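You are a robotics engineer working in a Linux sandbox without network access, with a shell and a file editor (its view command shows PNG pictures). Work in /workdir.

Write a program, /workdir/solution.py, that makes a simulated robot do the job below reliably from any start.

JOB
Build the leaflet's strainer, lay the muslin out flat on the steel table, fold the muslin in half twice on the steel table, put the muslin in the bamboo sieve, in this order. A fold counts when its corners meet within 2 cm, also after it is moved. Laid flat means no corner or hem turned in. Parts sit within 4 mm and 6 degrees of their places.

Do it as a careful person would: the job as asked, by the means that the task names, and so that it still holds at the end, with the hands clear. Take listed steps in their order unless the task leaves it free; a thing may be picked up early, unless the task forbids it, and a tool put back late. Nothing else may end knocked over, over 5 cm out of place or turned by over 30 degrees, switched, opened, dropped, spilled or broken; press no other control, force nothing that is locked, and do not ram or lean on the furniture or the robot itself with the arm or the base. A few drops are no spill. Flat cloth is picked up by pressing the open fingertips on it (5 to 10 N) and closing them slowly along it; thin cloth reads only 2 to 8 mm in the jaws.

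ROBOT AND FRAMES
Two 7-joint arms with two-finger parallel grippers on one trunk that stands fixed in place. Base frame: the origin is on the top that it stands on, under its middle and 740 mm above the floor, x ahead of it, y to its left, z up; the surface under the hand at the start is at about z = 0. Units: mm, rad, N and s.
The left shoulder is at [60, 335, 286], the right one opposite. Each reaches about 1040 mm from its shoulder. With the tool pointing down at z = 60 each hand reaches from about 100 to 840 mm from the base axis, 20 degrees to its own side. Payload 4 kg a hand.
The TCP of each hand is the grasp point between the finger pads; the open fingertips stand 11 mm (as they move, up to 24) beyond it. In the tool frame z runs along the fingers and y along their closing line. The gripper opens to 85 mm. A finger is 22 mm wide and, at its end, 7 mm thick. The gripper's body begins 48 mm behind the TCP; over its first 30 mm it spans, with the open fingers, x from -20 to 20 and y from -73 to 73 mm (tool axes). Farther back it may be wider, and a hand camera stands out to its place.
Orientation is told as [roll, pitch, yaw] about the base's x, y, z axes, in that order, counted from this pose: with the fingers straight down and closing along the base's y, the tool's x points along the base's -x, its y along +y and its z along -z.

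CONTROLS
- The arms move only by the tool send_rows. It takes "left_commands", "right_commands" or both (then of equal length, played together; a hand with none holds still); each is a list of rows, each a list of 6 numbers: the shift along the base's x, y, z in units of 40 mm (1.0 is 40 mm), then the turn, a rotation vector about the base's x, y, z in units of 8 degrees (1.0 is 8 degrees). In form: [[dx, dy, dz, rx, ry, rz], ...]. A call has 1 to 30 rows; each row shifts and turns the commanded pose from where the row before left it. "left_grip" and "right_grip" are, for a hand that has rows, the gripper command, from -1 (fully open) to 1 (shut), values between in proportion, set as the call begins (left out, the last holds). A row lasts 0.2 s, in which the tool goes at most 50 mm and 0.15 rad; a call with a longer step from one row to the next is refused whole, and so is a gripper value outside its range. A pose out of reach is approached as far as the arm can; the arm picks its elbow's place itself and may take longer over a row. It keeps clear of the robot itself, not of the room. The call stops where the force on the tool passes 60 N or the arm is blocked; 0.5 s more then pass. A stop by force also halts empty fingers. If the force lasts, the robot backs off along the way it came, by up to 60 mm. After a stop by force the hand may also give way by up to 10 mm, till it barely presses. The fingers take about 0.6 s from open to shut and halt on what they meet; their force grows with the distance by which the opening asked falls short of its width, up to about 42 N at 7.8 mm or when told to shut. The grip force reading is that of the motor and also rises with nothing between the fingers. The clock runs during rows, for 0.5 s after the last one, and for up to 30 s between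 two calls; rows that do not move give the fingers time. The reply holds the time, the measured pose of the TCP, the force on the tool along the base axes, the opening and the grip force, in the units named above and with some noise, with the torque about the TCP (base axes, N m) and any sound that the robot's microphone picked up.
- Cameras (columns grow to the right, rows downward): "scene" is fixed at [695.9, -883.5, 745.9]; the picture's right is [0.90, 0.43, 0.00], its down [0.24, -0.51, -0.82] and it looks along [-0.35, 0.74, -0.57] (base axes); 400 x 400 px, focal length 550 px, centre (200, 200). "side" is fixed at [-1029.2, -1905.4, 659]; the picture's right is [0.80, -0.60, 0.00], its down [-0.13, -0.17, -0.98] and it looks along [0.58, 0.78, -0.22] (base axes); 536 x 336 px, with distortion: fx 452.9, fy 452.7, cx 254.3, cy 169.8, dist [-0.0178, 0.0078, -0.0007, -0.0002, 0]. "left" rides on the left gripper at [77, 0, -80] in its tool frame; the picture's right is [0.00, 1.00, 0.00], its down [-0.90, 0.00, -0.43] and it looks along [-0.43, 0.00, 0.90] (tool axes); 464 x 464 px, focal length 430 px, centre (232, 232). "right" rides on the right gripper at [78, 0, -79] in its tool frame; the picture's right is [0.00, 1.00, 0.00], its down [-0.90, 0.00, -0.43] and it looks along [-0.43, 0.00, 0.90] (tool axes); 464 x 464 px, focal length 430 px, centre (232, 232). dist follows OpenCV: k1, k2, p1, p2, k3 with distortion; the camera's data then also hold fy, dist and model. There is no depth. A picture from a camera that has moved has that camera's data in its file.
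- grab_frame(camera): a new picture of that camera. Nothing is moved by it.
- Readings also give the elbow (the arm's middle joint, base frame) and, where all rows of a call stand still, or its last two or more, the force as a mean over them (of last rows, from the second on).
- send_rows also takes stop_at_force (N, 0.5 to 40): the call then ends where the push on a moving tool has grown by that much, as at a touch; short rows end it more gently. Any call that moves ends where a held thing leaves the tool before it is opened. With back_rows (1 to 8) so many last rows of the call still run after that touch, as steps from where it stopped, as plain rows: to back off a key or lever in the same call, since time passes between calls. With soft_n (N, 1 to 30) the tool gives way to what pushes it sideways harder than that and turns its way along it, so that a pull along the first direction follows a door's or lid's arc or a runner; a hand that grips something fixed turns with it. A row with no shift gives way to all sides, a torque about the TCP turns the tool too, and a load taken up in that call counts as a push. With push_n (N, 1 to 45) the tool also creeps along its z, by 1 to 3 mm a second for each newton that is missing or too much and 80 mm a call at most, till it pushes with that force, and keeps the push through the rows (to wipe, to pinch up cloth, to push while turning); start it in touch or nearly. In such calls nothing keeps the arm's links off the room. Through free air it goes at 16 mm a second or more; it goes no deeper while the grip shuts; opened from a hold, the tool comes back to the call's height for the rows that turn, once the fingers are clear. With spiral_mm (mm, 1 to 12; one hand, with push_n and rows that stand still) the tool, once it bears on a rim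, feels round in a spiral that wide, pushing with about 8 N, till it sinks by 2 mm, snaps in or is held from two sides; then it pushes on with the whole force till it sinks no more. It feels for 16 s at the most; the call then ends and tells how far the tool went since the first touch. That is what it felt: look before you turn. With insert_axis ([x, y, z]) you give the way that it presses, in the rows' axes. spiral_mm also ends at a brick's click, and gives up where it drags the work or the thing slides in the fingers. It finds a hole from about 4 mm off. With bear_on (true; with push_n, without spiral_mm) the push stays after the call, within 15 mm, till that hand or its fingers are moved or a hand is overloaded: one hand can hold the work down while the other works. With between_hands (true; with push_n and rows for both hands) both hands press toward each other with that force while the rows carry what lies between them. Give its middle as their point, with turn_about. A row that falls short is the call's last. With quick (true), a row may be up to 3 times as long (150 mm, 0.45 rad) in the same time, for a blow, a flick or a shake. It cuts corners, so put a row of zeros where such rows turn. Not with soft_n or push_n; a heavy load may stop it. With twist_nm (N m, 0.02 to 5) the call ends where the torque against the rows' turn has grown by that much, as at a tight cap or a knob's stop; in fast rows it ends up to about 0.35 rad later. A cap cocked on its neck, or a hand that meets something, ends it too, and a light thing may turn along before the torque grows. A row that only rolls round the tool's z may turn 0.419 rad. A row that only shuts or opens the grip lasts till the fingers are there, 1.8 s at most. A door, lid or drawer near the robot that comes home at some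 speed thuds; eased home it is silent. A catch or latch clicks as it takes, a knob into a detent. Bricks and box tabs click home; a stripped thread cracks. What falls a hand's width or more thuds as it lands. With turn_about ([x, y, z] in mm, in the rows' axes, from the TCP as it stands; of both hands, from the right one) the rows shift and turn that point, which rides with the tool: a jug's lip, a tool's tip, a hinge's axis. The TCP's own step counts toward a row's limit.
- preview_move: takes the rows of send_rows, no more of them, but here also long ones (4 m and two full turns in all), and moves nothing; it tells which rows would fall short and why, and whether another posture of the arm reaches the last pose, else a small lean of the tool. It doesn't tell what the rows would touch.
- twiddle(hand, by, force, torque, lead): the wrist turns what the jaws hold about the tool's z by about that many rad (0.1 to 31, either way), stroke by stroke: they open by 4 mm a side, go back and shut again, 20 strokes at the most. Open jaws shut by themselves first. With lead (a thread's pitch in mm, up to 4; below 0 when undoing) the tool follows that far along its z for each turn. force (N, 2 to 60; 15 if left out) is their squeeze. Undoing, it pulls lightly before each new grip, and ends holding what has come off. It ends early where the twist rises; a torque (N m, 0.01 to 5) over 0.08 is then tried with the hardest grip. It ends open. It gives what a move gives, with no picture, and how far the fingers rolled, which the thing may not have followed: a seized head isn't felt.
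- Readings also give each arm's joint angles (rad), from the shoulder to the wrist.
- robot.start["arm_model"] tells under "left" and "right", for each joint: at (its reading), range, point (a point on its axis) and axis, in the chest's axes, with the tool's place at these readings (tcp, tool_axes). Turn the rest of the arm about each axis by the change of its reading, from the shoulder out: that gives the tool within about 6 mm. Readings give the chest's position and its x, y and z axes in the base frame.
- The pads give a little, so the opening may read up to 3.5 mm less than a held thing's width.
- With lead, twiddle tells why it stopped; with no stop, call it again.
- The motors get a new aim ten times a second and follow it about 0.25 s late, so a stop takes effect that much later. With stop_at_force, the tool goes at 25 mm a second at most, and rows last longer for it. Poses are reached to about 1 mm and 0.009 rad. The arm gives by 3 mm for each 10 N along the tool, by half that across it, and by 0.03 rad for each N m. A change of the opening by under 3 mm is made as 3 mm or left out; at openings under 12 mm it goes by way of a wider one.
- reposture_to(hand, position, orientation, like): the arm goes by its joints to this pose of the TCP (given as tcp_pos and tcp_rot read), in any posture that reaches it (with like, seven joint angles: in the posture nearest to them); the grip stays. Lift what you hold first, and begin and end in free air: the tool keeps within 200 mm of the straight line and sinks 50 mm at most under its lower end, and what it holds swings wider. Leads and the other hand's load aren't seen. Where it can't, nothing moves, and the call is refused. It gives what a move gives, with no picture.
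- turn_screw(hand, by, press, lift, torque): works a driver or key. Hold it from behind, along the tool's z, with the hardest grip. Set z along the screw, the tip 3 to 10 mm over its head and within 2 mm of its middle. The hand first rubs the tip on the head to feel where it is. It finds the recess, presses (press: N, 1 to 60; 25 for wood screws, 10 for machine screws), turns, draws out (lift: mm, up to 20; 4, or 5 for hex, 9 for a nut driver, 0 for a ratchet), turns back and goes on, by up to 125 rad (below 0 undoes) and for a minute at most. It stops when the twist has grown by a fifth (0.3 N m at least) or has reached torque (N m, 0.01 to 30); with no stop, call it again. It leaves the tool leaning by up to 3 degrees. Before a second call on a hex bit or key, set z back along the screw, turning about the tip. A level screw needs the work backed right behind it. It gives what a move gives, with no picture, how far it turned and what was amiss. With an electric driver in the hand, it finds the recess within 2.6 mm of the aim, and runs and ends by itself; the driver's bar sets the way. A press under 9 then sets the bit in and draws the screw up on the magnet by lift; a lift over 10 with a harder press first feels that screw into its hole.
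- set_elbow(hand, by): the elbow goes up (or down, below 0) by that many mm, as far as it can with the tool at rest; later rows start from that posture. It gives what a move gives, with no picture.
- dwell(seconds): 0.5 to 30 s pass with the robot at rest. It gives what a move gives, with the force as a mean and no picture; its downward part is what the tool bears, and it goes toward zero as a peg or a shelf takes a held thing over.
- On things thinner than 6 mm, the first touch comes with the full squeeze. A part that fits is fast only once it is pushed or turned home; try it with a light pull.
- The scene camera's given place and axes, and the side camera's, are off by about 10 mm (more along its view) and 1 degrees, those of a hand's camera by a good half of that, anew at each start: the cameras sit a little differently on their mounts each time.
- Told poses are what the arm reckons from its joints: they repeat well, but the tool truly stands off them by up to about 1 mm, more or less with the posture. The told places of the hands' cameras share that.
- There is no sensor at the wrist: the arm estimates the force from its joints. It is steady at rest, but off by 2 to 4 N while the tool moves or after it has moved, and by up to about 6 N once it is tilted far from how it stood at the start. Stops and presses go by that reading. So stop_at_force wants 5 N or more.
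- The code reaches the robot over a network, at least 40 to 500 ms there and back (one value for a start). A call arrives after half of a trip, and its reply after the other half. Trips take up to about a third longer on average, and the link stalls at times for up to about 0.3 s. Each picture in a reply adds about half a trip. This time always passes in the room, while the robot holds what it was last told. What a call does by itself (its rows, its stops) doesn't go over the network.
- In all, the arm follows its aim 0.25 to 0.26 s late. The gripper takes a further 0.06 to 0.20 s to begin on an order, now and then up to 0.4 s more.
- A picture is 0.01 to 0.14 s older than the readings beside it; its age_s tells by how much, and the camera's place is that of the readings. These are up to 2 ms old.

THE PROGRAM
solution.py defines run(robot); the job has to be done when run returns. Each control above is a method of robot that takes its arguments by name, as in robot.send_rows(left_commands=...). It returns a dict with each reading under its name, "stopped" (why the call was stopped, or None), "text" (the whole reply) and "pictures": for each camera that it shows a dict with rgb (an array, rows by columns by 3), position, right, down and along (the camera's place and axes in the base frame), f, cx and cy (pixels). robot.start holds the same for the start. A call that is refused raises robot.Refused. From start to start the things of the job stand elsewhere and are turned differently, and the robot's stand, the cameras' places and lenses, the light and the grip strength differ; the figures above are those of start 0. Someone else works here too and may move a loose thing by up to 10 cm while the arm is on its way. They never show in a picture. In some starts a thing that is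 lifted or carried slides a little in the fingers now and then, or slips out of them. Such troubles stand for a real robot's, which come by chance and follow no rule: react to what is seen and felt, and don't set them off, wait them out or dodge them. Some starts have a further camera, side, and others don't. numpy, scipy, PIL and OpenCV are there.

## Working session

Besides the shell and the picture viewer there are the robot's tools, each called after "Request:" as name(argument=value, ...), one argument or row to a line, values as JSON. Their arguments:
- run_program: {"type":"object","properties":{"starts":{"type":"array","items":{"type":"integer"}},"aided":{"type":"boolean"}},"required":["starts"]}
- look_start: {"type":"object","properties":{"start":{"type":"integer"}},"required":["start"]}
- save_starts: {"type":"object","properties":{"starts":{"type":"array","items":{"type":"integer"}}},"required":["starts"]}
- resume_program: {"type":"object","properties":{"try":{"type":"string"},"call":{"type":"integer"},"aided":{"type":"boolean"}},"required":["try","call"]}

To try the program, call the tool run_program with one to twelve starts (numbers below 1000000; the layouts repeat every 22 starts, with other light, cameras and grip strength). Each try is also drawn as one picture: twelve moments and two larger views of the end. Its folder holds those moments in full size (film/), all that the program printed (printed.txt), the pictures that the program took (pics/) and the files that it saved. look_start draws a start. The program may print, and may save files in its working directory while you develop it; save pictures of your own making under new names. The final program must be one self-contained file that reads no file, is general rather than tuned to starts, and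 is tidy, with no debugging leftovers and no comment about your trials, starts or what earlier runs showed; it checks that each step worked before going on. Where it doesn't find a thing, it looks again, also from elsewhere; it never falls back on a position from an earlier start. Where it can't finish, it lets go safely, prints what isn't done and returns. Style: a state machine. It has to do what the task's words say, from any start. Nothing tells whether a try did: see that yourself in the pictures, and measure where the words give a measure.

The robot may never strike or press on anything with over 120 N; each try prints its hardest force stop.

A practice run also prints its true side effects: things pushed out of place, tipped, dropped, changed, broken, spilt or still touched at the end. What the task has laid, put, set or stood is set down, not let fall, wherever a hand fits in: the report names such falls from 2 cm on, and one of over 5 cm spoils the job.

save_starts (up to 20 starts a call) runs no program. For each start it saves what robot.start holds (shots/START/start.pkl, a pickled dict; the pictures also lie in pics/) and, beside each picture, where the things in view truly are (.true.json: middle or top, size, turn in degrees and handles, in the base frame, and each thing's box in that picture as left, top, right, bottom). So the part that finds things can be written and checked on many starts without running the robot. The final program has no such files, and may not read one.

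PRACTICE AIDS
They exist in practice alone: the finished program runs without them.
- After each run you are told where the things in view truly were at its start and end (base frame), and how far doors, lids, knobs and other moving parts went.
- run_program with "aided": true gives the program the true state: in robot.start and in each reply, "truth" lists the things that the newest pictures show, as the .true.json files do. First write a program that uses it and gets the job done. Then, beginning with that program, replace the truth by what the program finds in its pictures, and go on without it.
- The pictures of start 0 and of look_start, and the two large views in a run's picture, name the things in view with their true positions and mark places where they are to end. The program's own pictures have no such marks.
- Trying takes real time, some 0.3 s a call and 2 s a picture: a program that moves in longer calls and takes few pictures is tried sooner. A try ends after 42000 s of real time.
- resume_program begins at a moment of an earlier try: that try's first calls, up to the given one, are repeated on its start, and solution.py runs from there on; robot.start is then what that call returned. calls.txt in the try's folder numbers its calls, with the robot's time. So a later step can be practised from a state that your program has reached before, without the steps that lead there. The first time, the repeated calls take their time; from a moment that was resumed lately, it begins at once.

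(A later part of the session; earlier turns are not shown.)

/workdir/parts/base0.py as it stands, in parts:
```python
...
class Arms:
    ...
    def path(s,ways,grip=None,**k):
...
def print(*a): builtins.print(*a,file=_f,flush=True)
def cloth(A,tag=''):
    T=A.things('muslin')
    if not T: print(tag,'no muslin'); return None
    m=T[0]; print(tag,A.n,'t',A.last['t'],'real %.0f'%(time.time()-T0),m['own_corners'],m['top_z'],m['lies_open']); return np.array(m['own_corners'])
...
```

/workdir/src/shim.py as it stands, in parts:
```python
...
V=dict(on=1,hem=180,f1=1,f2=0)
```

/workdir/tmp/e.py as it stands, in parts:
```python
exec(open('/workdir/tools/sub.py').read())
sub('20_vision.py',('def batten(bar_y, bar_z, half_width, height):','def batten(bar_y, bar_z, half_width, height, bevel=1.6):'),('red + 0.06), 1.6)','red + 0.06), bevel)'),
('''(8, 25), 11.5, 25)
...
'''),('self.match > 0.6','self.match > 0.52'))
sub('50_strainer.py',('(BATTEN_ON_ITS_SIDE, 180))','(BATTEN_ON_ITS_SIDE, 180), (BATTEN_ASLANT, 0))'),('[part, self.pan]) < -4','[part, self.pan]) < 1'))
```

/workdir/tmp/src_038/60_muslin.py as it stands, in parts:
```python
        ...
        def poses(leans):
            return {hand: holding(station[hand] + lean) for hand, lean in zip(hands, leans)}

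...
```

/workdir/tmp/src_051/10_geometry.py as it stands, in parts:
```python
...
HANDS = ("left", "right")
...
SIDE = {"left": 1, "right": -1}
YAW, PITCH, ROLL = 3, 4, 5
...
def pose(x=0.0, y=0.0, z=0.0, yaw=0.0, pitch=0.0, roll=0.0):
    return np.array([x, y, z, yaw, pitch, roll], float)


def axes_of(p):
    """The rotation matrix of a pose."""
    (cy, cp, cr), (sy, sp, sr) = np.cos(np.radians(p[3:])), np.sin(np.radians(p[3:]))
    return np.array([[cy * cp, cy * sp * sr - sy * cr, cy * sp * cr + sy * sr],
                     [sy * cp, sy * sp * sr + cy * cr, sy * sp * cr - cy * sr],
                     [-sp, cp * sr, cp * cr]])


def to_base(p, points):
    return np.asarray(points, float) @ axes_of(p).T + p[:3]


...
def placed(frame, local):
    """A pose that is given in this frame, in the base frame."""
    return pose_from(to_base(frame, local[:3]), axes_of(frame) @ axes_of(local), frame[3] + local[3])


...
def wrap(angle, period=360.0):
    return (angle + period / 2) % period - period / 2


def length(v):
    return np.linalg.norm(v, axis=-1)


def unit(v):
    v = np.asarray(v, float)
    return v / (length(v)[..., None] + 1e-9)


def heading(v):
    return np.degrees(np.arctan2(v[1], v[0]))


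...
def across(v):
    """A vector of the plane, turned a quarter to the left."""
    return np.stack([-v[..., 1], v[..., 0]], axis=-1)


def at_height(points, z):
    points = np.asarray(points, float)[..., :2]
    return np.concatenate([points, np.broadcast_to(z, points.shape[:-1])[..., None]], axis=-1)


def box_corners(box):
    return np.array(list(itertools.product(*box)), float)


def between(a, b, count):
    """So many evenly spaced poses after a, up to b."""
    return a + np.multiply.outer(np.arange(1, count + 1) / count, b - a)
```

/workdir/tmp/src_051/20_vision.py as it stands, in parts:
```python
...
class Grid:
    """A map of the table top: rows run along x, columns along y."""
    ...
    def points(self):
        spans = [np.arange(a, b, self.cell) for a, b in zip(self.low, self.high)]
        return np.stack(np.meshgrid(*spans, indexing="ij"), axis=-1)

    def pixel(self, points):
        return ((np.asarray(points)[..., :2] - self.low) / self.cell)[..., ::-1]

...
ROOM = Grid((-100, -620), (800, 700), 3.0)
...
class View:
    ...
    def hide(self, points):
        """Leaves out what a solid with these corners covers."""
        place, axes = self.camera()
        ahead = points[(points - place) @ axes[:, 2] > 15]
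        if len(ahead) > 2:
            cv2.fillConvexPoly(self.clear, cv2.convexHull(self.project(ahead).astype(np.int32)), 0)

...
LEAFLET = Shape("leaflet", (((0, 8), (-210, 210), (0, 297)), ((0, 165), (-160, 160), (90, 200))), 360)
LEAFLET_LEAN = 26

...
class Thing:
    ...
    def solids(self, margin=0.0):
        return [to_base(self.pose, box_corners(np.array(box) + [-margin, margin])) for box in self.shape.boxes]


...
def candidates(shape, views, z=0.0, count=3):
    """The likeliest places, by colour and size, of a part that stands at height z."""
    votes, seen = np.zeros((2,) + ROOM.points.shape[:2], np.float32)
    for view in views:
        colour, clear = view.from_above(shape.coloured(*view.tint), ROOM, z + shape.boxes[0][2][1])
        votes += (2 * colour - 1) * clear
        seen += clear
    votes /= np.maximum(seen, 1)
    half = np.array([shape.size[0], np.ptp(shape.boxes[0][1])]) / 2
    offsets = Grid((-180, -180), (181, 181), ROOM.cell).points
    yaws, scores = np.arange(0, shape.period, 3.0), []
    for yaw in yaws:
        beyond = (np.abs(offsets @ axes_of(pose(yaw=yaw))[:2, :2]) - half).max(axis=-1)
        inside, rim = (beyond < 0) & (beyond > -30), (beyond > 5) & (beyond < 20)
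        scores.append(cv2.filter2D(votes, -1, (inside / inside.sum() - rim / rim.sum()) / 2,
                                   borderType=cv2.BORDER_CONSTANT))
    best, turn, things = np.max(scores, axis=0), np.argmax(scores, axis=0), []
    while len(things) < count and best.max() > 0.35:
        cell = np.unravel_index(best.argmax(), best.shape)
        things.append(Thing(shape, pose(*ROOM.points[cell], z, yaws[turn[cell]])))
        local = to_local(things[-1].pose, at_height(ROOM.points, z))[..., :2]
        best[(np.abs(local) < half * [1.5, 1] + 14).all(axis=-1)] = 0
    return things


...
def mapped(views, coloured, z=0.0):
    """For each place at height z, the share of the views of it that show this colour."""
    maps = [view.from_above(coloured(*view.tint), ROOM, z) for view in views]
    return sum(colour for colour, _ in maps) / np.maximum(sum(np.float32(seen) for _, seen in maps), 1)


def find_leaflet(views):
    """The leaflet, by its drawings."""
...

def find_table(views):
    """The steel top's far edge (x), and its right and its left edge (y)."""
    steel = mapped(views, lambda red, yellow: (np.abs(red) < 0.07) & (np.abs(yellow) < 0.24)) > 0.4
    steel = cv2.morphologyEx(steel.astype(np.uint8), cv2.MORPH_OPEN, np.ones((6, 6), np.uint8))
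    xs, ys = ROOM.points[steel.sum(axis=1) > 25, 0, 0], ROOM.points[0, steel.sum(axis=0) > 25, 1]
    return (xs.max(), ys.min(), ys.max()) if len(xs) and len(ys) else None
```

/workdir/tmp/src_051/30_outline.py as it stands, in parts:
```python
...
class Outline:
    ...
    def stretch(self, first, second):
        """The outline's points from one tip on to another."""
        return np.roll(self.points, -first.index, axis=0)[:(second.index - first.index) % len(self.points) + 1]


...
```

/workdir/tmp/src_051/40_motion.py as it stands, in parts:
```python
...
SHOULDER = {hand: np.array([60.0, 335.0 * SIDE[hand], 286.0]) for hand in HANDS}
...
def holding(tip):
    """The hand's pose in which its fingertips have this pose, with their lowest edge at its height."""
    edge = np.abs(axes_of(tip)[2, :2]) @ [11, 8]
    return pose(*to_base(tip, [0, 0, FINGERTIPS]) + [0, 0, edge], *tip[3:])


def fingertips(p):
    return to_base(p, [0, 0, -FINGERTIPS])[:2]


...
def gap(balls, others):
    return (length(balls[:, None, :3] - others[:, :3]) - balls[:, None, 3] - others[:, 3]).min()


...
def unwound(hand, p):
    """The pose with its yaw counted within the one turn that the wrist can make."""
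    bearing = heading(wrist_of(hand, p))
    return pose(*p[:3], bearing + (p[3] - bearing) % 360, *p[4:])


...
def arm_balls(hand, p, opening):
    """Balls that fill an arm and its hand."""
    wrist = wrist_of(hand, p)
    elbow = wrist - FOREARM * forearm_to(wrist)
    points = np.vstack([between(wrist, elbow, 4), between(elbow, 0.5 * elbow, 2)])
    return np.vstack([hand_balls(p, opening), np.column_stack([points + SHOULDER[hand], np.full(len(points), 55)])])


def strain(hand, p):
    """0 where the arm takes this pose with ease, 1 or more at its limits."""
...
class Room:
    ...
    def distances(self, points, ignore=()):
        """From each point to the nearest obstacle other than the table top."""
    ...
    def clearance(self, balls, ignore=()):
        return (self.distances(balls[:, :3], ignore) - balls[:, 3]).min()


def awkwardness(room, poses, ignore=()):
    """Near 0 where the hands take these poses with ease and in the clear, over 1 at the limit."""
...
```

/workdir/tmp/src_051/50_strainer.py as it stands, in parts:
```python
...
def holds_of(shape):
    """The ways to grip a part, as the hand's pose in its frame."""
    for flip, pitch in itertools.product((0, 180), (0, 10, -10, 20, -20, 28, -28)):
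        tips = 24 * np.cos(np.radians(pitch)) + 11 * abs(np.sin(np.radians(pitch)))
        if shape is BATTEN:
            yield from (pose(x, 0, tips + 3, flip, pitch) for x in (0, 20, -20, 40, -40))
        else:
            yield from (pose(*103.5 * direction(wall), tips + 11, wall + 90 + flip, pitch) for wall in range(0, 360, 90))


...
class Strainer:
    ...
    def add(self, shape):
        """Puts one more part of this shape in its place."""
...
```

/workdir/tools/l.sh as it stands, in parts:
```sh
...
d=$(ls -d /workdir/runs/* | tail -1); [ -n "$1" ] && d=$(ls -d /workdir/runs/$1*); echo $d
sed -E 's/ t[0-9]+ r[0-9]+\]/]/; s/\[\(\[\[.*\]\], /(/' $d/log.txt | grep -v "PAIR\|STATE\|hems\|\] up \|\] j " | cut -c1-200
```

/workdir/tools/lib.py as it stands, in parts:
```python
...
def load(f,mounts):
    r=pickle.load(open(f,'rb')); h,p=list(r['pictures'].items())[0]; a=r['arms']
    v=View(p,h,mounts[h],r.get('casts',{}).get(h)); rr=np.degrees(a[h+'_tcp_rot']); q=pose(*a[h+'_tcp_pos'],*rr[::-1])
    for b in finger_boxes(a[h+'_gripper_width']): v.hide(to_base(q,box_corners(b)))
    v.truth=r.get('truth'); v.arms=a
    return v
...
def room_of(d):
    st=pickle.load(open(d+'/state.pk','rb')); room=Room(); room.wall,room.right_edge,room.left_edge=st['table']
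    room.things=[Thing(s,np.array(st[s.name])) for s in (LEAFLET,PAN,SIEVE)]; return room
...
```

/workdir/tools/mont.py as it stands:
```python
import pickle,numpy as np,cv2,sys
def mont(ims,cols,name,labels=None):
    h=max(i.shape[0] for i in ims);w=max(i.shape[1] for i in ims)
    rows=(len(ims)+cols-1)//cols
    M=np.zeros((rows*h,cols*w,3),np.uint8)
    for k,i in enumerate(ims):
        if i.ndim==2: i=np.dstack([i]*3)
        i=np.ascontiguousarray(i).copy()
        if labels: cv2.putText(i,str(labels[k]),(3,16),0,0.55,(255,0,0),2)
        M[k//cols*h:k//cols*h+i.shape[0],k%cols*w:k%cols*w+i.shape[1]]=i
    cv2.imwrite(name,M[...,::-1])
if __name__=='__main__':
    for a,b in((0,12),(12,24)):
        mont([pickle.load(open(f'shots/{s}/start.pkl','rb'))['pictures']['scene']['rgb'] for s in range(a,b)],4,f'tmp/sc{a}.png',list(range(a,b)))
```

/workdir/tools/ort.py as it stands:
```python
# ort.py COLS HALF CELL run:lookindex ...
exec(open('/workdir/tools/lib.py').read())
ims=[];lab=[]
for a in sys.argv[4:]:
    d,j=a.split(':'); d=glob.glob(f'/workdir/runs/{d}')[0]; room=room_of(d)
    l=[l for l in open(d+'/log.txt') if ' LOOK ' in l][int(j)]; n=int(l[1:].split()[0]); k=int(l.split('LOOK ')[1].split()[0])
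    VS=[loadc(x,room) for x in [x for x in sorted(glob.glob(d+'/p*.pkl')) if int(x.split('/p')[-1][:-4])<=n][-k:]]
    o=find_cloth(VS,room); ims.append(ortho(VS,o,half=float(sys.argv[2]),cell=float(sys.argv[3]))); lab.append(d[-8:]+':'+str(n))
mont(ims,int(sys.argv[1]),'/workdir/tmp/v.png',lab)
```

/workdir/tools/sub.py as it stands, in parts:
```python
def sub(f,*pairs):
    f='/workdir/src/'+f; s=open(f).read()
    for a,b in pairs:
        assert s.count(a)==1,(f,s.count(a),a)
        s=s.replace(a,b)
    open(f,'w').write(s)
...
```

View /workdir/tmp/v.png

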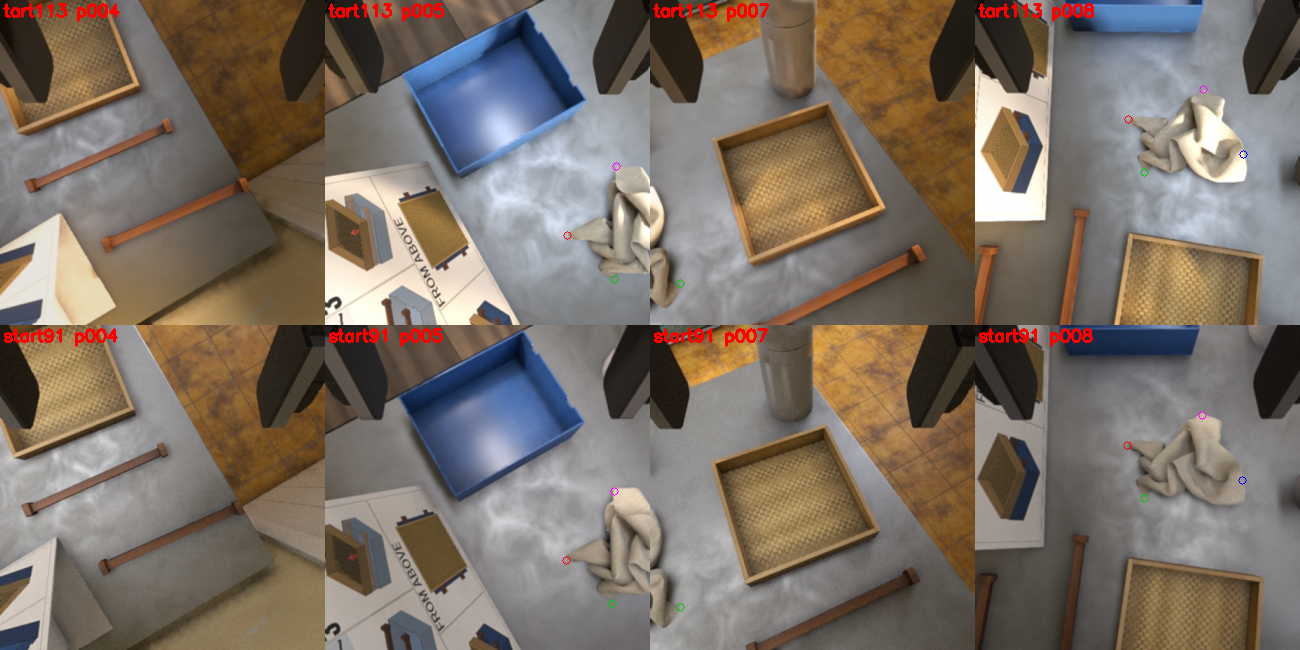

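```bash
cd /workdir && cat > tools/t_table.py <<'E'
exec(open('/workdir/tools/lib.py').read())
import os
done=set(); out={}
for d in sorted(glob.glob('runs/0[3-5]*'),reverse=True):
    s=int(d.split('start')[1]); fs=sorted(glob.glob(d+'/p0*.pkl'))
    if s in done or len(fs)<13 or not fs[0].endswith('004.pkl') or 'SURVEY' not in open(d+'/log.txt').read(300): continue
    m=pickle.load(open(fs[12],'rb')).get('mounts')
    if m is None: continue
    views=[load(f,m) for f in fs[:10]]
    L=Thing(LEAFLET,np.array(pickle.load(open(d+'/state.pk','rb'))['leaflet'])) if os.path.exists(d+'/state.pk') else find_leaflet(views)
    if L is None: continue
    done.add(s)
    for v in views: v.hide(L.solids(8)[0])
    out[s]=(L.pose,mapped(views, lambda red, yellow: (np.abs(red) < 0.07) & (np.abs(yellow) < 0.24)))
pickle.dump(out,open('tmp/tables.pk','wb'))
E
python3 tools/t_table.py; cat > tmp/t.py <<'E'
exec(open('/workdir/tools/lib.py').read())
T=pickle.load(open('tmp/tables.pk','rb')); import collections; D=collections.defaultdict(list)
for s,(L,m) in sorted(T.items()):
    steel=cv2.morphologyEx(np.uint8(m>0.4), cv2.MORPH_OPEN, np.ones((6, 6), np.uint8))
    xs=ROOM.points[steel.sum(axis=1) > 25, 0, 0]; ys=[ROOM.points[0, steel.sum(axis=0) > n, 1].max() for n in (25,70)]
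    D[s%22].append(f'{s}:{xs.max():.0f}-{L[0]:.0f},{ys[0]:.0f}/{ys[1]:.0f}')
for k in sorted(D): print(k,*D[k])
E
python3 tmp/t.py
```

```text
0 66:728-518,400/400 88:725-518,400/400 110:731-518,400/400
1 67:680-452,499/499 111:680-449,499/499
2 46:728-500,400/400 68:728-500,400/400 90:728-500,400/397 112:728-500,400/400
3 69:731-494,403/400 91:731-494,400/400 113:644-494,397/397
4 48:728-494,451/451 70:731-494,448/448 92:731-494,448/448 114:722-494,448/448
5 49:731-482,451/451 71:728-482,451/448 93:710-482,448/448 115:731-482,451/451
6 50:731-518,451/451 72:728-515,448/448 94:731-518,451/451 116:731-518,448/448
7 51:725-497,451/451 73:728-497,448/448 95:731-497,451/451 117:731-497,448/448
8 52:731-512,448/448 74:632-515,448/445 96:728-512,448/448
9 53:725-524,400/397 75:722-524,400/400 97:731-524,400/400
10 54:728-506,448/448 76:728-506,448/448 98:722-506,448/448
11 55:728-509,451/451 77:731-509,451/451 99:728-509,451/451
12 56:731-506,448/448 78:731-506,451/451 100:731-506,451/451
13 57:728-512,451/451 79:731-512,448/448 101:728-512,448/448
14 58:722-494,451/451 80:731-494,451/451 102:731-494,451/451
15 59:728-512,400/400 81:731-515,400/400 103:731-515,400/400
16 60:701-518,451/451 82:728-518,448/448 104:731-518,448/448
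17 61:728-500,451/451 83:728-497,451/451 105:728-497,448/448
18 62:728-503,400/400 84:731-503,400/400 106:728-503,400/400
19 63:728-491,451/451 85:728-494,451/448 107:731-491,451/451
20 64:674-443,400/400 86:680-443,400/400 108:680-443,400/400
21 65:728-521,448/448 87:731-524,448/448 109:704-524,451/451
```

```bash
cd /workdir && grep -E "LOOK|stroke" runs/051_start115/log.txt | sed -E 's/ t[0-9]+ r[0-9]+//' | cut -c1-170 | head -30; python3 tools/ort.py 5 240 1.6 051_start115:1 051_start115:2 051_start115:3 051_start115:6 051_start115:7
```

```text
[191] LOOK 2 0.23 [216.2 152.1 131.6 149.4] [ 0.7 26.4  2.4 11.7] [330.2 -63. ] [([[461, -95, 3], [402, -29, 1], [254, -65, 1], [276, -157, 1]], 52.0, 0.25, [89, 95, 152,
[204] LOOK 2 0.63 [230.7 279.  311.7 197.1] [ 9.  13.9 21.8 12.9] [309.  169.4] [([[356, 2, 1], [449, 183, 1], [193, 276, 1], [138, 127, 1]], 32.0, 0.65, [159, 203, 251, 
[223] LOOK 2 0.79 [304.8 267.8 309.4 243.5] [ 0.9  2.2 17.6  0.2] [304.1 160.4] [([[491, 197, 14], [393, 7, 10], [131, 165, 1], [228, 346, 1]], 19.0, 0.79, [205, 214, 303
[228] stroke None right [155.2 178.   24.7 332.6   0.   -6. ] [-0.6  0.1  2.8 -0.3  0.1 -0.1] [ 1.6  2.5 -1.4] [ 0.6 -0.8 19.2]
[234] stroke None right [404.6  55.   24.  331.5   0.    0. ] [-0.6 -0.1  2.7  0.3 -0.1 -0.3] [1.3 1.3 0.1] [-2.5  2.3 19.2]
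[239] stroke None left [421.5 226.3  24.   63.8   0.    0. ] [-1.  -1.   2.   0.1 -0.1  0. ] [-1.1  0.1 -0.2] [-0.8 -3.  20. ]
[246] stroke None left [444.8 136.7  24.  163.5   0.    0. ] [-0.1  0.8  3.5  0.2  0.  -0.2] [ 0.  -0.7 -0.4] [-0.8 -2.1 19.6]
[252] stroke None left [217.  280.3  27.3 146.6 -18.   12. ] [-0.3 -0.6  3.3  0.   0.   0. ] [-0.1  0.3 -1.3] [-0.2 -2.6 20.6]
[256] LOOK 2 0.84 [312.4 282.3 309.2 250.2] [0.9 6.3 5.6 0.3] [300.3 152.5] [([[501, 194, 5], [372, -27, 5], [122, 153, 2], [231, 344, 1]], 21.0, 0.84, [220, 256, 308, 30
[260] stroke None right [151.3 175.6  25.  149.9  -6.    0. ] [ 1.8  1.4  3.9 -0.4  0.1  0.3] [ 1.1  1.3 -0.2] [ 1.1  1.  20.4]
[265] stroke None right [393.9  34.9  24.  330.5   0.    0. ] [ 0.7  0.2  2.9 -0.3 -0.1  0. ] [ 1.2  1.4 -0.2] [-3.4  2.4 20.5]
[270] stroke None left [448.9 132.2  24.  168.5   0.    0. ] [-0.2 -0.9  2.8  0.3  0.1  0.1] [ 0.6 -0.4  0.3] [-0.7 -2.1 18.9]
[276] stroke None left [213.7 272.8  27.3 143.9 -18.   12. ] [ 0.3 -0.6  3.1 -0.  -0.3 -0.2] [-1.3  0.   0. ] [ 0.4 -1.8 21. ]
[280] LOOK 2 0.84 [313.2 281.5 309.5 252.3] [0.9 6.5 5.4 1.2] [293.7 148.9] [([[494, 193, 5], [369, -29, 5], [115, 148, 2], [221, 340, 1]], 20.0, 0.84, [219, 255, 310, 31
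[284] stroke None right [144.7 170.8  25.  330.7   6.    0. ] [ 1.1 -0.3  3.6 -0.4  0.2  0.4] [ 2.4  1.1 -1.6] [ 2.8  1.9 18.8]
[289] stroke None right [390.3  33.7  24.  331.4   0.    0. ] [-0.1 -1.3  2.5  0.1  0.3  0. ] [1.  1.6 0. ] [-2.7  0.9 19.6]
[294] stroke None left [442.6 129.8  24.  169.4   0.    0. ] [ 1.7 -0.5  1.9 -0.   0.1 -0.3] [ 1.8  0.2 -1.2] [-3.3 -2.8 20.3]
[300] stroke None left [205.9 269.   27.5 144.7 -18.   18. ] [ 1.6 -0.9  3.3 -0.2 -0.3 -0.2] [-0.1  1.4 -0.9] [-0.4 -2.6 19.5]
[304] LOOK 2 0.84 [311.2 285.  307.8 254.5] [1.4 2.8 5.8 0.8] [289.9 144.9] [([[488, 195, 4], [371, -45, 2], [119, 140, 2], [210, 334, 1]], 16.0, 0.85, [214, 267, 311, 31
[324] LOOK 2 0.82 [301.4 256.1 314.5 277.1] [2.5 2.5 7.2 4.9] [342.5 191. ] [([[282, 383, 4], [162, 178, 6], [428, 31, 10], [544, 220, 6]], 17.0, 0.83, [222, 238, 304, 30
[328] stroke None right [195.1 214.6  24.  328.4   0.    0. ] [-0.4 -0.7  2.2  0.1  0.   0.2] [ 0.5  1.2 -0.4] [-1.9  1.  20.2]
[334] stroke None right [433.9  74.1  24.  325.4   0.    0. ] [0.7 0.8 3.2 0.4 0.3 0. ] [ 2.1  1.3 -1.4] [-3.7  1.9 20.3]
[340] stroke None left [491.4 161.8  25.  145.4   6.    0. ] [ 1.3  0.3  2.4 -0.1  0.   0.2] [-0.9 -1.2 -1.7] [-2.9 -2.1 20. ]
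[345] stroke None left [257.2 306.1  26.9 148.4 -12.   12. ] [-0.3 -1.5  3.8 -0.1 -0.1  0.2] [-0.2  1.9 -0.5] [-0.4 -0.6 19.2]
[349] LOOK 2 0.84 [305.3 262.2 311.  276.8] [1.9 2.6 4.1 5.7] [348.2 183.6] [([[289, 377, 5], [160, 169, 5], [431, 22, 8], [551, 212, 2]], 14.0, 0.84, [225, 245, 308, 310
[353] stroke None right [201.3 209.9  24.  327.6   0.    0. ] [ 0.2  0.4  2.1 -0.2 -0.3  0.4] [ 1.1  2.5 -0.2] [ 0.1 -2.2 20. ]
[359] stroke None right [441.5  67.7  24.  326.3   0.    0. ] [-0.4  1.   2.9  0.1 -0.1  0. ] [ 1.9  1.3 -0.2] [-0.8  2.3 20.4]
[365] stroke None left [495.5 153.1  25.7 146.3   6.    6. ] [ 0.8 -0.6  2.3 -0.1 -0.4  0.1] [-0.2 -0.2 -1.8] [-1.6 -1.9 20.3]
[370] stroke None left [264.1 299.6  26.9 147.6 -12.   12. ] [-0.8 -1.2  4.1  0.2 -0.4 -0.1] [-0.3  0.1 -1. ] [-0.1 -3.2 19.4]
[375] LOOK 2 0.84 [310.2 262.4 309.1 277.8] [2.2 2.  3.1 6. ] [350.3 175.1] [([[293, 369, 5], [161, 165, 4], [433, 11, 5], [555, 202, 2]], 14.0, 0.85, [227, 243, 311, 313
```

View /workdir/tmp/v.png

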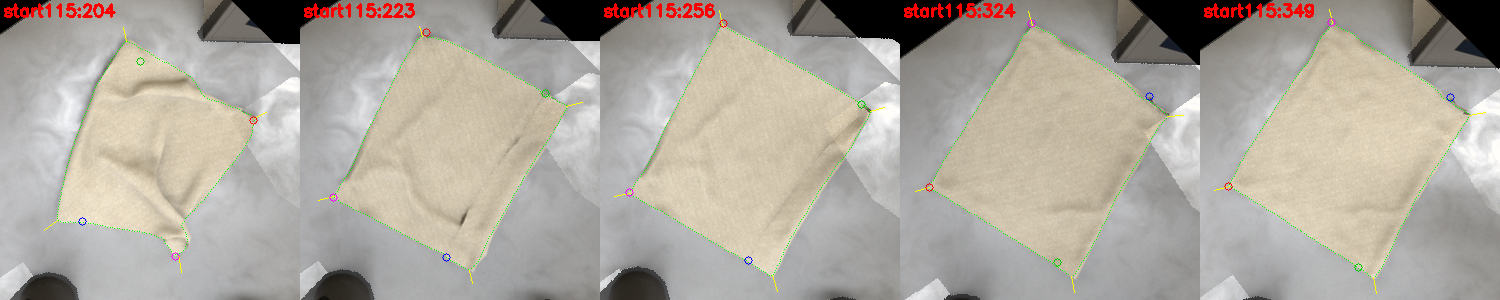

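```bash
cd /workdir && cp -r src tmp/src_060 && cp tmp/src_051/60_courses.py src/60_courses.py && cat tools/sub.py && python3 - <<'E'
exec(open('/workdir/tools/sub.py').read())
sub('20_vision.py',('ROOM.points[0, steel.sum(axis=0) > 25, 1]','ROOM.points[0, steel.sum(axis=0) > 70, 1]'),
 ('LEAFLET_LEAN = 26','LEAFLET_LEAN, LEAFLET_DEPTH = 26, 200'),
 ('''def find_table(views):
    """The steel top's far edge (x), and its right and its left edge (y)."""
''','''def find_table(views, leaflet):
    """The steel top's far edge (x), and its right and its left edge (y). It mirrors the wall, but reaches past the leaflet."""
    for view in views:
        view.hide(leaflet.solids(8)[0])
'''),
 ('return (xs.max(), ys.min(), ys.max())','return (max(*xs, leaflet.pose[0] + LEAFLET_DEPTH), ys.min(), ys.max())'))
sub('50_strainer.py',('''        for view in views:
            view.hide(self.leaflet.solids(8)[0])
        table = find_table(views)''','''        table = find_table(views, self.leaflet)'''),
 ('for x in (0, 20, -20, 40, -40))','for x in (0, 20, -20, 40, -40, 70, -70))'))
E
cat > src/60_courses.py <<'E'


# ---------------------------------------------------------------- courses for the muslin

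HEM = 315   # the muslin's side

# The fingertips' way down with hanging cloth: how far beyond the middle of its place, how high, and how far pointing back.
LAYING = ((-234, 330, 0), (-69, 150, 0), (92, 34, 20), (136, 8, 20))
# Their way in a fold: the share of the distance, how high, and how far pointing back.
FOLDING = ((0.04, 24, 0), (0.25, 76, 0), (0.48, 100, 0), (0.68, 86, 0), (0.88, 48, 5), (1, 18, 20))
SHORT = 18  # how far that way stops short: the cloth can be drawn on, but not pushed back


@dataclass(frozen=True)
class Stack:
    """How to handle the muslin with so many layers."""
    size: tuple
    opening: float   # of the fingers before a pinch
    depth: float     # how far inside an edge the middle between them comes down
    inset: float     # and how far from that edge's ends
    lean: float      # that lets both fingertips bear
    skim: float      # the height at which a fingertip passes just over it
    flap: float      # how far its edge, once smoothed, lies beyond the place where it was let go


STACKS = (Stack((HEM, HEM), 35, 8.5, 28, 2, 2.5, 20),
          Stack((HEM, 152), 39, 10.5, 24, 3, 4.5, 24),
          Stack((152, 152), 41, 9, 20, 4, 8, 25))


def span_of(poses):
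    """From the right hand's fingertips to the left hand's."""
    return fingertips(poses["left"]) - fingertips(poses["right"])


def widened(poses, span):
    """The two hands' poses, with their fingertips so far apart."""
    way = span_of(poses)
    return {hand: p + pose(*SIDE[hand] * unit(way) * (span - length(way)) / 2) for hand, p in poses.items()}


def moved(poses, way, distances):
    """The hands' poses, each moved so far along this way."""
    return {hand: p + pose(*distance * way) for (hand, p), distance in zip(poses.items(), np.broadcast_to(distances, len(poses)))}


def raised(poses, z):
    return {hand: p + pose(z=z) for hand, p in poses.items()}


@dataclass(frozen=True)
class Leeway:
    """How freely the hands may lean from their ideal poses."""
    give: tuple = (45, 45, 35)         # the yaw, pitch and roll that cost as much as a pose at the limit
    first: tuple = (YAW, PITCH, ROLL)  # the angles that may change at the first pose
    steady: bool = False               # whether the hands should keep to their first lean till the end


AT_A_TIP = Leeway(first=(YAW, PITCH))
AT_AN_EDGE = Leeway((22, 40, 35), (PITCH,))
IN_A_FOLD = Leeway((22, 40, 35), (PITCH,), True)
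IN_A_STROKE = Leeway((45, 25, 35))


def plan_course(room, stations, limit=np.inf, leeway=Leeway()):
    """Leans the hands to suit, at each of these poses of their fingertips. Gives the cost and the hands' poses."""
    def leaning(station, leans):
        return {hand: holding(tip + lean) for (hand, tip), lean in zip(station.items(), leans)}

    hands = list(stations[0])
    leans = usual = np.zeros((len(hands), 6))
    give, worst, course = leeway.give, 0.0, []
    for station in stations:
        suited = [station] + stations[-1:] * (leeway.steady and not course)

        def cost(leans, before=leans):
            return (max(awkwardness(room, leaning(each, leans)) for each in suited)
                    + ((np.vstack([leans - usual, leans - before])[:, 3:] / give) ** 2).sum() / 3)

        changes = [way * change.reshape(-1, 6) for j, change in enumerate(np.eye(leans.size)) for way in (6, -6)
                   if j % 6 in ((YAW, PITCH, ROLL) if course else leeway.first)]
        least, improving = cost(leans), True
        while improving and least > 0.02:
            improving = False
            for change in changes:
                while (value := cost(leans + change)) < least - 0.003:
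                    least, leans, improving = value, leans + change, True
        if len(suited) > 1:
            usual, give = leans, (15, 15, 35)
        course.append(leaning(station, leans))
        on_the_way = zip(*(between(course[-2:][0][hand], course[-1][hand], 4) for hand in hands))
        worst = max(worst, least, *(awkwardness(room, dict(zip(hands, pair))) for pair in on_the_way))
        if worst > limit:
            return np.inf, None
    return worst, course


# Which hand takes the left end of a line of cloth, and how each is turned to it.
TWO_HANDED = list(itertools.product((HANDS, HANDS[::-1]), itertools.product((90, 270), repeat=2)))


def line(middle, span, splay=0.0):
    """The poses of the left and the right end of a line that lies across this pose, each so far turned outward."""
    return [placed(middle, pose(0, side * span / 2, 0, side * splay)) for side in (1, -1)]


def plan_line(room, lines, leeway, limit=4.0, holds=TWO_HANDED):
    """The easiest way to hold a line of cloth by its ends and take it through these places: the cost and the course.

    Each place is given as the poses of the line's left and right end.
    """
    best = np.inf, None
    for hold in holds:
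        stations = [{} for _ in lines]
        for ends, hand, yaw in zip(zip(*lines), *hold):
            tips = [placed(end, pose(yaw=yaw)) for end in ends]
            for station, tip in zip(stations, tips):
                station[hand] = tip + unwound(hand, tips[0]) - tips[0]
        cost, course = plan_course(room, stations, min(limit, best[0]), leeway)
        if course:
            best = cost, course
    return best


def edge_pose(left, right):
    """The pose midway between two points that has them to its left and its right."""
    return pose(*(left + right)[:2] / 2, 0, heading(left - right) - 90)


@dataclass
class Grasp:
    """Two places for pinching the muslin, in anticlockwise order, each as a pose that points out of the cloth."""
    places: list
    splay: float   # how far they are turned away from each other once the hem between them is straight
    span: float    # how far apart they are then

    @property
    def leeway(self):
        return AT_A_TIP if self.splay else AT_AN_EDGE


def grasp_tips(a, b, inset):
    return Grasp([pose(*tip.place - inset * tip.outward, 0, heading(tip.outward)) for tip in (a, b)], 45, HEM - 28)


def grasp_hem(points):
    """Pinches square on a hem that runs through these points, near its ends."""
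    stack, places = STACKS[0], []
    for run, side in ((points, -1), (points[::-1], 1)):
        near, place, far = (run[(length(run - run[0]) > stack.inset + more).argmax()] for more in (-10, 0, 25))
        outward = side * across(unit(far - near))
        places.append(pose(*place - stack.depth * outward, 0, heading(outward), stack.lean))
    return Grasp(places, 0, HEM - 2 * stack.inset)


def edge_grip(a, b, stack):
    """Where to pinch the edge from a to b: the pose midway between the hands, pointing inward, their span, and their line."""
    middle, span = placed(edge_pose(a, b), pose(stack.depth)), length(a - b) - 2 * stack.inset
    return middle, span, line(middle - pose(pitch=stack.lean), span)


def folding(corners, stack):
    """The way of the first two corners over to the other two."""
    a, b, c, d = corners
    start, span, grip = edge_grip(a, b, stack)
    end = placed(edge_pose(d, c), pose(-stack.flap - SHORT))
    way = pose(*(end - start)[:3], wrap(end[YAW] - start[YAW]))
    return [grip] + [line(start + share * way + pose(z=z, pitch=tilt), span) for share, z, tilt in FOLDING]


def halved(corners):
    """The corners once the first two lie on the other two, beginning with the crease's ends."""
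    a, b, c, d = corners
    return np.array([(a + d) / 2, (b + c) / 2, c, d])


def stowing(corners, sieve, turn):
    """The way of the folded muslin's first two corners up and into the sieve, with the rest trailing over its rim."""
    a, b, c, d = corners
    start, span, grip = edge_grip(a, b, STACKS[2])
    floor = pose(*sieve[:2], sieve[2] + 4, start[YAW] + wrap(sieve[YAW] + turn - start[YAW]))
    end = STACKS[2].flap - length(a + b - c - d) / 4 - 5
    lift = [placed(start, pose(ahead, 0, z)) for ahead, z in ((4, 45), (40, 130), (70, 190))]
    path = ((190, 215), (190, 140), (100, 95), (30, 45), (0, 8)) if V['rim'] else ((140, 215), (140, 140), (65, 88), (20, 42), (0, 8))
    lay = [placed(floor, pose(end + behind, 0, z)) for behind, z in path]
    carry = between(lift[-1], lay[0], 4)[:-1]
    carry[:, 2] = lay[0][2]
    return [grip] + [line(p, span - 3) for p in lift + list(carry) + lay]


def trailing(start, middle, angle):
    """The way of a line of cloth up till it hangs free, over to a lane and down into it."""
    lane = pose(*middle, 0, start[YAW] + wrap(angle - start[YAW]))
    down = [placed(lane, pose(ahead, 0, z, 0, tilt)) for ahead, z, tilt in LAYING]
    up = start + pose(z=down[0][2])
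    return [up, *between(up, down[0], 1 + int(abs(lane[YAW] - start[YAW]) / 35)), *down[1:]]


def lanes_in(room):
    """For each direction of laying, the cost and the best place for the muslin's middle."""
    middles, half = Grid((220, -60), (460, 300), 10).points.reshape(-1, 2), HEM / 2
    rim = half * np.array([p for p in itertools.product(np.linspace(-1, 1, 9), repeat=2) if 1 in np.abs(p)])
    corners = half * box_corners([(-1, 1)] * 2)
    lanes = []
    for angle in range(0, 360, 15):
        def laid(points):
            return middles[:, None] + points @ axes_of(pose(yaw=angle))[:2, :2].T

        def free(points, z):
            return room.distances(at_height(laid(points), z).reshape(-1, 3)).reshape(len(middles), -1)

        needs = ((free(rim, 10), 55, 45), (free(corners, 10), 70, 45), (free(rim, 160), 110, 55),
                 (free(rim - [90, 0], 10), 25, 65), (room.left_edge - laid(corners)[..., 1], 50, 35),
                 (length(laid(corners) - SHOULDER["left"][:2]), 230, 90))
        costs = sum((np.maximum(margin - distances.min(axis=1), 0) / scale) ** 2 for distances, margin, scale in needs)
        costs += (length(middles - [360, 0]) / 900) ** 2
        lanes.append((costs.min(), angle, middles[costs.argmin()]))
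    return lanes


def folding_cost(room, angle, middle):
    """How hard it would be to fold the muslin twice in this lane, first towards the hem that was laid down last."""
    corners = to_base(pose(*middle, 0, angle), HEM / 2 * np.array([[-1, 1, 0], [-1, -1, 0], [1, -1, 0], [1, 1, 0]]))[:, :2]
    folds = [(corners, STACKS[0])] + [(np.roll(halved(corners), k, axis=0), STACKS[1]) for k in (1, 3)]
    first, *second = (plan_line(room, folding(*fold)[::3], IN_A_FOLD, 2.5)[0] for fold in folds)
    return (min(first, 4) + min(*second, 4)) / 2


def shortfall(outline, stack):
    """By how much each of the outline's sides is too short."""
    return np.maximum(np.tile(stack.size, 2) - outline.sides, 0)


def strokes_for(outline, stack, diagonal, handled):
    """Strokes (end, direction, length) out to each corner that is turned in, too near its neighbour or just handled."""
    corners, missing = outline.corners, shortfall(outline, stack)
    for k, dent in enumerate(outline.dents):
        hems, strokes = unit(corners[k] - corners[[(k + 1) % 4, k - 1]]), []
        for hem, other, short in zip(hems, hems[::-1], missing[[k, k - 1]]):
            if short > 16 or dent > 12 and not diagonal:
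                strokes.append((corners[k] - max(14, dent) * other + (15 + short) * hem, hem, min(2 * (dent + short) + 55, 150)))
        if diagonal and dent > 12 or handled[k] and not strokes:
            yield corners[k] + 8 * hems.sum(axis=0), unit(hems.sum(axis=0)), np.clip(2 * dent + 50, 75, 150)
        yield from strokes


def holds_for(corners, start, outward):
    """The best places for holding the cloth with these corners down against a stroke from this start."""
    places = (start - back * outward + side * aside * across(outward)
              for aside in (0, 40, 70, 100) for back in (140, 180, 110, 85, 60, 35) for side in (1, -1)[:1 + bool(aside)]
              if np.hypot(back, aside) > 80)
    return [place for place in places if cv2.pointPolygonTest(np.float32(corners), place.tolist(), True) > 20][:5]


def hem_cost(outline, a, b):
    """Low where the outline between two tips looks like a whole hem between two corners."""
    span = length(b.place - a.place)
    bulge = (outline.stretch(a, b) - a.place) @ -across(unit(b.place - a.place))
    return (max(HEM - 10 - span, 4 * (span - HEM - 5), 0) / 100 + bulge.max() / 30 - bulge.min() / 100
            + sum(max(tip.angle - 92, (tip.angle - 92) / 6) for tip in (a, b)) / 40)
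E
cat > tmp/t.py <<'E'
exec(open('/workdir/tools/lib.py').read())
import os
seen=set()
for d in sorted(glob.glob('runs/0[45]*'),reverse=True):
    s=int(d.split('start')[1])
    if s%22 in seen or not os.path.exists(d+'/state.pk') or s%2!=int(sys.argv[1]): continue
    seen.add(s%22); room=room_of(d); t=time.time()
    F=sorted((c+folding_cost(room,*l),c,*l) for c,*l in sorted(lanes_in(room))[:16])
    print(s%22,f'{time.time()-t:.0f}s',*[f'{a:.2f}({b:.2f})@{an},{m[0]},{m[1]}' for a,b,an,m in F[:6]],flush=True)
E
(python3 tmp/t.py 0 > tmp/o0 & python3 tmp/t.py 1 > tmp/o1; wait); sort -n tmp/o0 tmp/o1
```

```text
def sub(f,*pairs):
    f='/workdir/src/'+f; s=open(f).read()
    for a,b in pairs:
        assert s.count(a)==1,(f,s.count(a),a)
        s=s.replace(a,b)
    open(f,'w').write(s)
def cut(f,a,b,new):
    f='/workdir/src/'+f; s=open(f).read(); i=s.index(a); j=s.index(b,i) if b else len(s); open(f,'w').write(s[:i]+new+s[j:])
0 9s 1.17(0.46)@0,310,-20 1.24(0.11)@330,350,140 1.78(0.38)@345,350,160 1.83(0.11)@240,350,140 2.17(0.11)@315,330,130 2.40(0.37)@255,330,20
1 8s 6.15(2.15)@240,290,200 6.20(2.20)@60,290,200 6.25(2.25)@150,290,200 6.79(2.79)@330,300,210 6.85(2.85)@75,300,250 6.86(2.86)@255,300,250
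2 9s 1.80(0.69)@345,340,160 1.83(0.26)@330,340,140 2.03(0.97)@0,300,-20 2.26(0.20)@315,320,130 2.70(0.25)@45,320,130 2.78(0.69)@270,290,-20
3 8s 2.50(1.21)@0,290,-20 3.22(0.89)@90,290,-20 3.45(1.13)@330,320,160 3.86(1.11)@240,320,160 3.89(1.23)@60,320,160 4.02(1.65)@75,320,160
4 8s 2.81(0.34)@330,330,190 3.34(0.27)@60,330,190 3.41(1.13)@75,330,210 3.59(0.84)@315,280,140 3.62(1.35)@345,330,200 3.71(0.78)@45,290,150
5 9s 2.53(0.41)@330,330,190 3.41(0.34)@60,330,190 3.66(0.98)@315,280,140 3.72(0.84)@45,290,150 3.75(1.25)@75,320,210 3.86(1.50)@345,330,200
6 8s 2.37(0.08)@330,340,180 2.61(0.07)@60,340,180 2.65(0.40)@315,300,140 2.77(0.07)@240,340,180 2.77(0.49)@75,340,210 2.82(0.57)@345,350,210
7 8s 2.87(0.54)@330,320,180 2.97(0.44)@60,320,190 3.23(0.96)@75,330,210 3.41(1.14)@345,330,200 3.62(1.48)@225,310,180 3.65(1.41)@0,300,20
8 8s 2.35(0.06)@330,340,180 2.62(0.37)@345,350,210 2.66(0.58)@225,310,160 2.68(0.34)@75,350,210 2.75(0.05)@60,340,180 2.81(0.05)@240,340,180
9 8s 1.09(0.39)@0,310,-20 1.93(0.52)@345,350,160 2.35(0.28)@270,310,-20 2.41(0.32)@90,310,-10 2.95(0.42)@330,340,150 2.97(0.43)@60,340,150
10 8s 2.78(0.60)@330,320,190 3.52(0.43)@240,320,190 3.71(1.47)@0,300,20 3.90(1.40)@75,320,210 4.03(1.19)@315,280,150 4.06(1.67)@345,320,180
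11 8s 2.36(0.26)@315,310,140 2.42(0.04)@330,340,170 2.74(0.04)@240,340,170 2.74(0.49)@345,350,210 2.77(0.45)@75,340,210 2.77(0.04)@60,340,170
12 9s 2.23(0.17)@315,320,140 2.57(0.04)@330,340,170 2.59(0.04)@60,340,170 2.67(0.19)@45,320,140 2.71(0.04)@240,340,170 2.76(0.47)@75,340,210
13 8s 2.30(0.93)@0,310,30 2.32(0.15)@315,320,130 2.33(0.04)@330,350,170 2.56(0.04)@60,350,170 2.65(0.18)@45,320,140 2.68(0.25)@75,360,210
14 9s 2.34(0.23)@315,310,130 2.34(0.05)@330,340,180 2.59(0.05)@60,340,180 2.73(0.26)@45,320,140 2.75(0.05)@240,340,180 2.99(0.71)@75,340,210
15 8s 1.25(0.54)@0,310,-20 1.29(0.17)@330,350,140 1.72(0.70)@345,340,160 1.89(0.17)@240,350,140 2.18(0.12)@315,320,130 2.61(0.24)@135,330,130
16 8s 0.88(0.07)@225,330,120 2.13(0.07)@315,330,120 2.43(0.17)@135,340,130 2.55(0.30)@75,350,210 2.62(0.31)@345,350,200 2.68(0.03)@330,360,160
17 9s 2.31(0.14)@330,330,180 2.52(0.38)@315,300,140 2.56(0.10)@60,330,180 3.19(0.10)@240,330,180 3.42(0.42)@45,310,150 3.47(1.11)@180,430,260
18 8s 1.76(0.65)@345,340,160 1.83(0.26)@330,340,140 1.95(0.89)@0,300,-20 2.33(0.23)@315,310,130 2.74(0.65)@270,290,-20 2.79(0.33)@45,320,130
19 8s 2.71(0.37)@330,320,180 3.12(0.29)@60,320,180 3.30(0.83)@315,280,140 3.47(0.75)@45,300,160 3.78(1.28)@75,320,210 4.03(1.56)@345,330,210
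20 8s 5.16(2.55)@90,240,-20 5.22(2.63)@240,280,160 5.38(2.48)@270,240,-30 6.18(3.92)@285,230,40 6.29(2.29)@225,250,140 6.37(2.37)@135,250,140
21 8s 2.01(0.75)@0,310,30 2.81(0.62)@270,310,30 2.85(0.23)@330,330,180 2.96(0.70)@90,310,30 3.19(1.10)@225,310,170 3.23(0.51)@75,340,210
```

```bash
cd /workdir && cat > tmp/t.py <<'E'
exec(open('/workdir/tools/lib.py').read())
ims=[]
for d,ang,mid in (('runs/051_start115',330,(330,190)),('runs/051_start116',330,(340,180)),('runs/051_start111',240,(290,200)),('runs/051_start108',240,(280,160))):
    room=room_of(d); G=Grid((-60,-520),(760,560),2.5); P=lambda p:tuple(np.round(G.pixel(p)).astype(int).tolist())
    im=np.full(G.points.shape[:2]+(3,),230,np.uint8); im[G.points[...,1]>room.left_edge]=150
    for z,c in ((250,(200,200,255)),(130,(140,140,255)),(5,(60,60,160))): im[room.distances(at_height(G.points,z).reshape(-1,3)).reshape(im.shape[:2])<2]=c
    corners = to_base(pose(*mid, 0, ang), HEM / 2 * np.array([[-1, 1, 0], [-1, -1, 0], [1, -1, 0], [1, 1, 0]]))[:, :2]
    cv2.polylines(im,[np.array([P(c) for c in corners])],True,(200,0,0),1); ims.append(im[::-1,::-1].copy())
    print(d)
    for fold in [(corners, STACKS[0])] + [(np.roll(halved(corners), k, axis=0), STACKS[1]) for k in (1, 3)]:
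        for lw in (IN_A_FOLD,AT_AN_EDGE):
            c,course=plan_line(room,folding(*fold)[::3],lw,30)
            if course: print(f' {c:.2f}',*[f'{h[0]}{fingertips(p).round()}{p[3:].round()} s{strain(h,p):.1f} c{room.clearance(arm_balls(h,p,36)):.0f}'.replace('. ',' ') for q in (course[0],course[-1]) for h,p in q.items()],'gap',[round(gap(*[arm_balls(h,p,36) for h,p in q.items()])) for q in (course[0],course[-1])])
mont(ims,4,'tmp/v.png')
E
python3 tmp/t.py | sed -E 's/ +/ /g'
```

```text
runs/051_start115
 0.24 l[266 377.][240 -18 2.] s0.3 c64 r[136 152.][240 -12 2.] s0.0 c30 l[498 242.][240 -18 -20.] s0.0 c30 r[369 18.][240 -12 -20.] s0.0 c46 gap [108, 113]
 0.24 l[266 377.][240 -18 2.] s0.3 c64 r[136 152.][240 -12 2.] s0.0 c30 l[498 242.][240 -6 -20.] s0.0 c60 r[369 18.][240 -6 -20.] s0.0 c51 gap [108, 94]
 11.01 l[519 251.][150 -24 3.] s0.0 c31 r[424 305.][330 0 -3.] s1.8 c111 l[388 23.][156 -18 -8.] s0.0 c31 r[293 78.][330 0 32.] s0.0 c57 gap [29, 37]
 11.01 l[519 251.][150 -24 3.] s0.0 c31 r[424 305.][330 0 -3.] s1.8 c111 l[388 23.][156 -18 -14.] s0.0 c36 r[293 78.][330 -6 26.] s0.0 c60 gap [29, 33]
 1.54 r[277 51.][330 -24 3.] s0.0 c38 l[372 -4.][150 -6 -3.] s0.0 c43 r[409 278.][342 -12 4.] s0.0 c81 l[503 223.][150 -12 14.] s0.0 c55 gap [42, 31]
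runs/051_start116
 0.58 l[276 367.][240 -12 2.] s0.8 c69 r[146 142.][240 -12 2.] s0.0 c36 l[508 232.][240 -12 -20.] s0.0 c36 r[379 8.][240 -12 -20.] s0.0 c59 gap [99, 99]
 0.20 l[276 367.][240 -18 2.] s0.2 c64 r[146 142.][240 -12 2.] s0.0 c36 l[508 232.][240 -6 -20.] s0.0 c52 r[379 8.][240 -6 -20.] s0.0 c52 gap [112, 94]
 10.00 l[529 241.][150 -24 3.] s0.0 c21 r[434 295.][330 0 -3.] s1.7 c109 l[398 13.][150 -18 4.] s0.0 c45 r[303 68.][330 0 20.] s0.0 c62 gap [29, 35]
 10.00 l[529 241.][150 -24 3.] s0.0 c21 r[434 295.][330 0 -3.] s1.7 c109 l[398 13.][150 -12 -2.] s0.0 c48 r[303 68.][330 -6 26.] s0.0 c61 gap [29, 32]
 1.45 r[287 41.][330 -24 3.] s0.0 c42 l[382 -14.][150 -6 -3.] s0.0 c46 r[419 268.][342 -42 -2.] s0.5 c39 l[513 213.][150 6 20.] s0.0 c43 gap [42, 35]
runs/051_start111
 4.92 r[477 264.][150 6 2.] s1.5 c42 l[252 394.][150 -12 2.] s0.8 c69 r[342 32.][150 6 -26.] s0.0 c62 l[118 161.][150 -18 -8.] s0.1 c62 gap [45, 51]
 4.92 r[477 264.][150 6 2.] s1.5 c42 l[252 394.][330 12 -2.] s0.8 c69 r[342 32.][150 6 -20.] s0.0 c63 l[118 161.][312 18 -28.] s0.7 c54 gap [45, 87]
 3.49 r[351 11.][ 60 -24 3.] s0.8 c24 l[405 106.][240 0 -3.] s0.0 c21 r[123 142.][108 -30 -8.] s0.3 c27 l[178 237.][240 0 -22.] s0.4 c68 gap [29, 33]
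 28.28 r[151 253.][240 -6 3.] s0.1 c-7 l[ 96 158.][240 12 3.] s1.5 c26 r[378 121.][246 -6 -20.] s0.0 c23 l[323 27.][240 18 4.] s0.0 c52 gap [-25, 28]
 23.76 r[151 253.][240 -18 3.] s0.4 c-7 l[ 96 158.][240 12 3.] s1.5 c26 r[378 121.][216 0 -20.] s0.0 c33 l[323 27.][216 30 -20.] s0.0 c58 gap [-9, 20]
runs/051_start108
 1.19 r[467 224.][150 0 2.] s0.6 c55 l[242 354.][150 -18 2.] s0.4 c64 r[332 -8.][150 0 -20.] s0.0 c67 l[108 121.][150 -18 -14.] s0.0 c23 gap [46, 52]
 0.30 r[467 224.][330 0 -2.] s0.6 c73 l[242 354.][150 -18 2.] s0.4 c64 r[332 -8.][330 0 20.] s0.0 c67 l[108 121.][150 -18 -14.] s0.0 c23 gap [34, 35]
 2.51 r[341 -29.][ 60 -30 3.] s0.9 c52 l[395 66.][240 6 -3.] s0.0 c15 r[113 102.][ 84 -30 22.] s0.5 c27 l[168 197.][246 -6 -22.] s0.3 c68 gap [30, 34]
 19.68 r[141 213.][420 30 -3.] s0.9 c5 l[ 86 118.][240 6 3.] s1.3 c1 r[368 81.][378 12 14.] s0.5 c25 l[313 -13.][198 24 -20.] s0.0 c52 gap [-6, 20]
```

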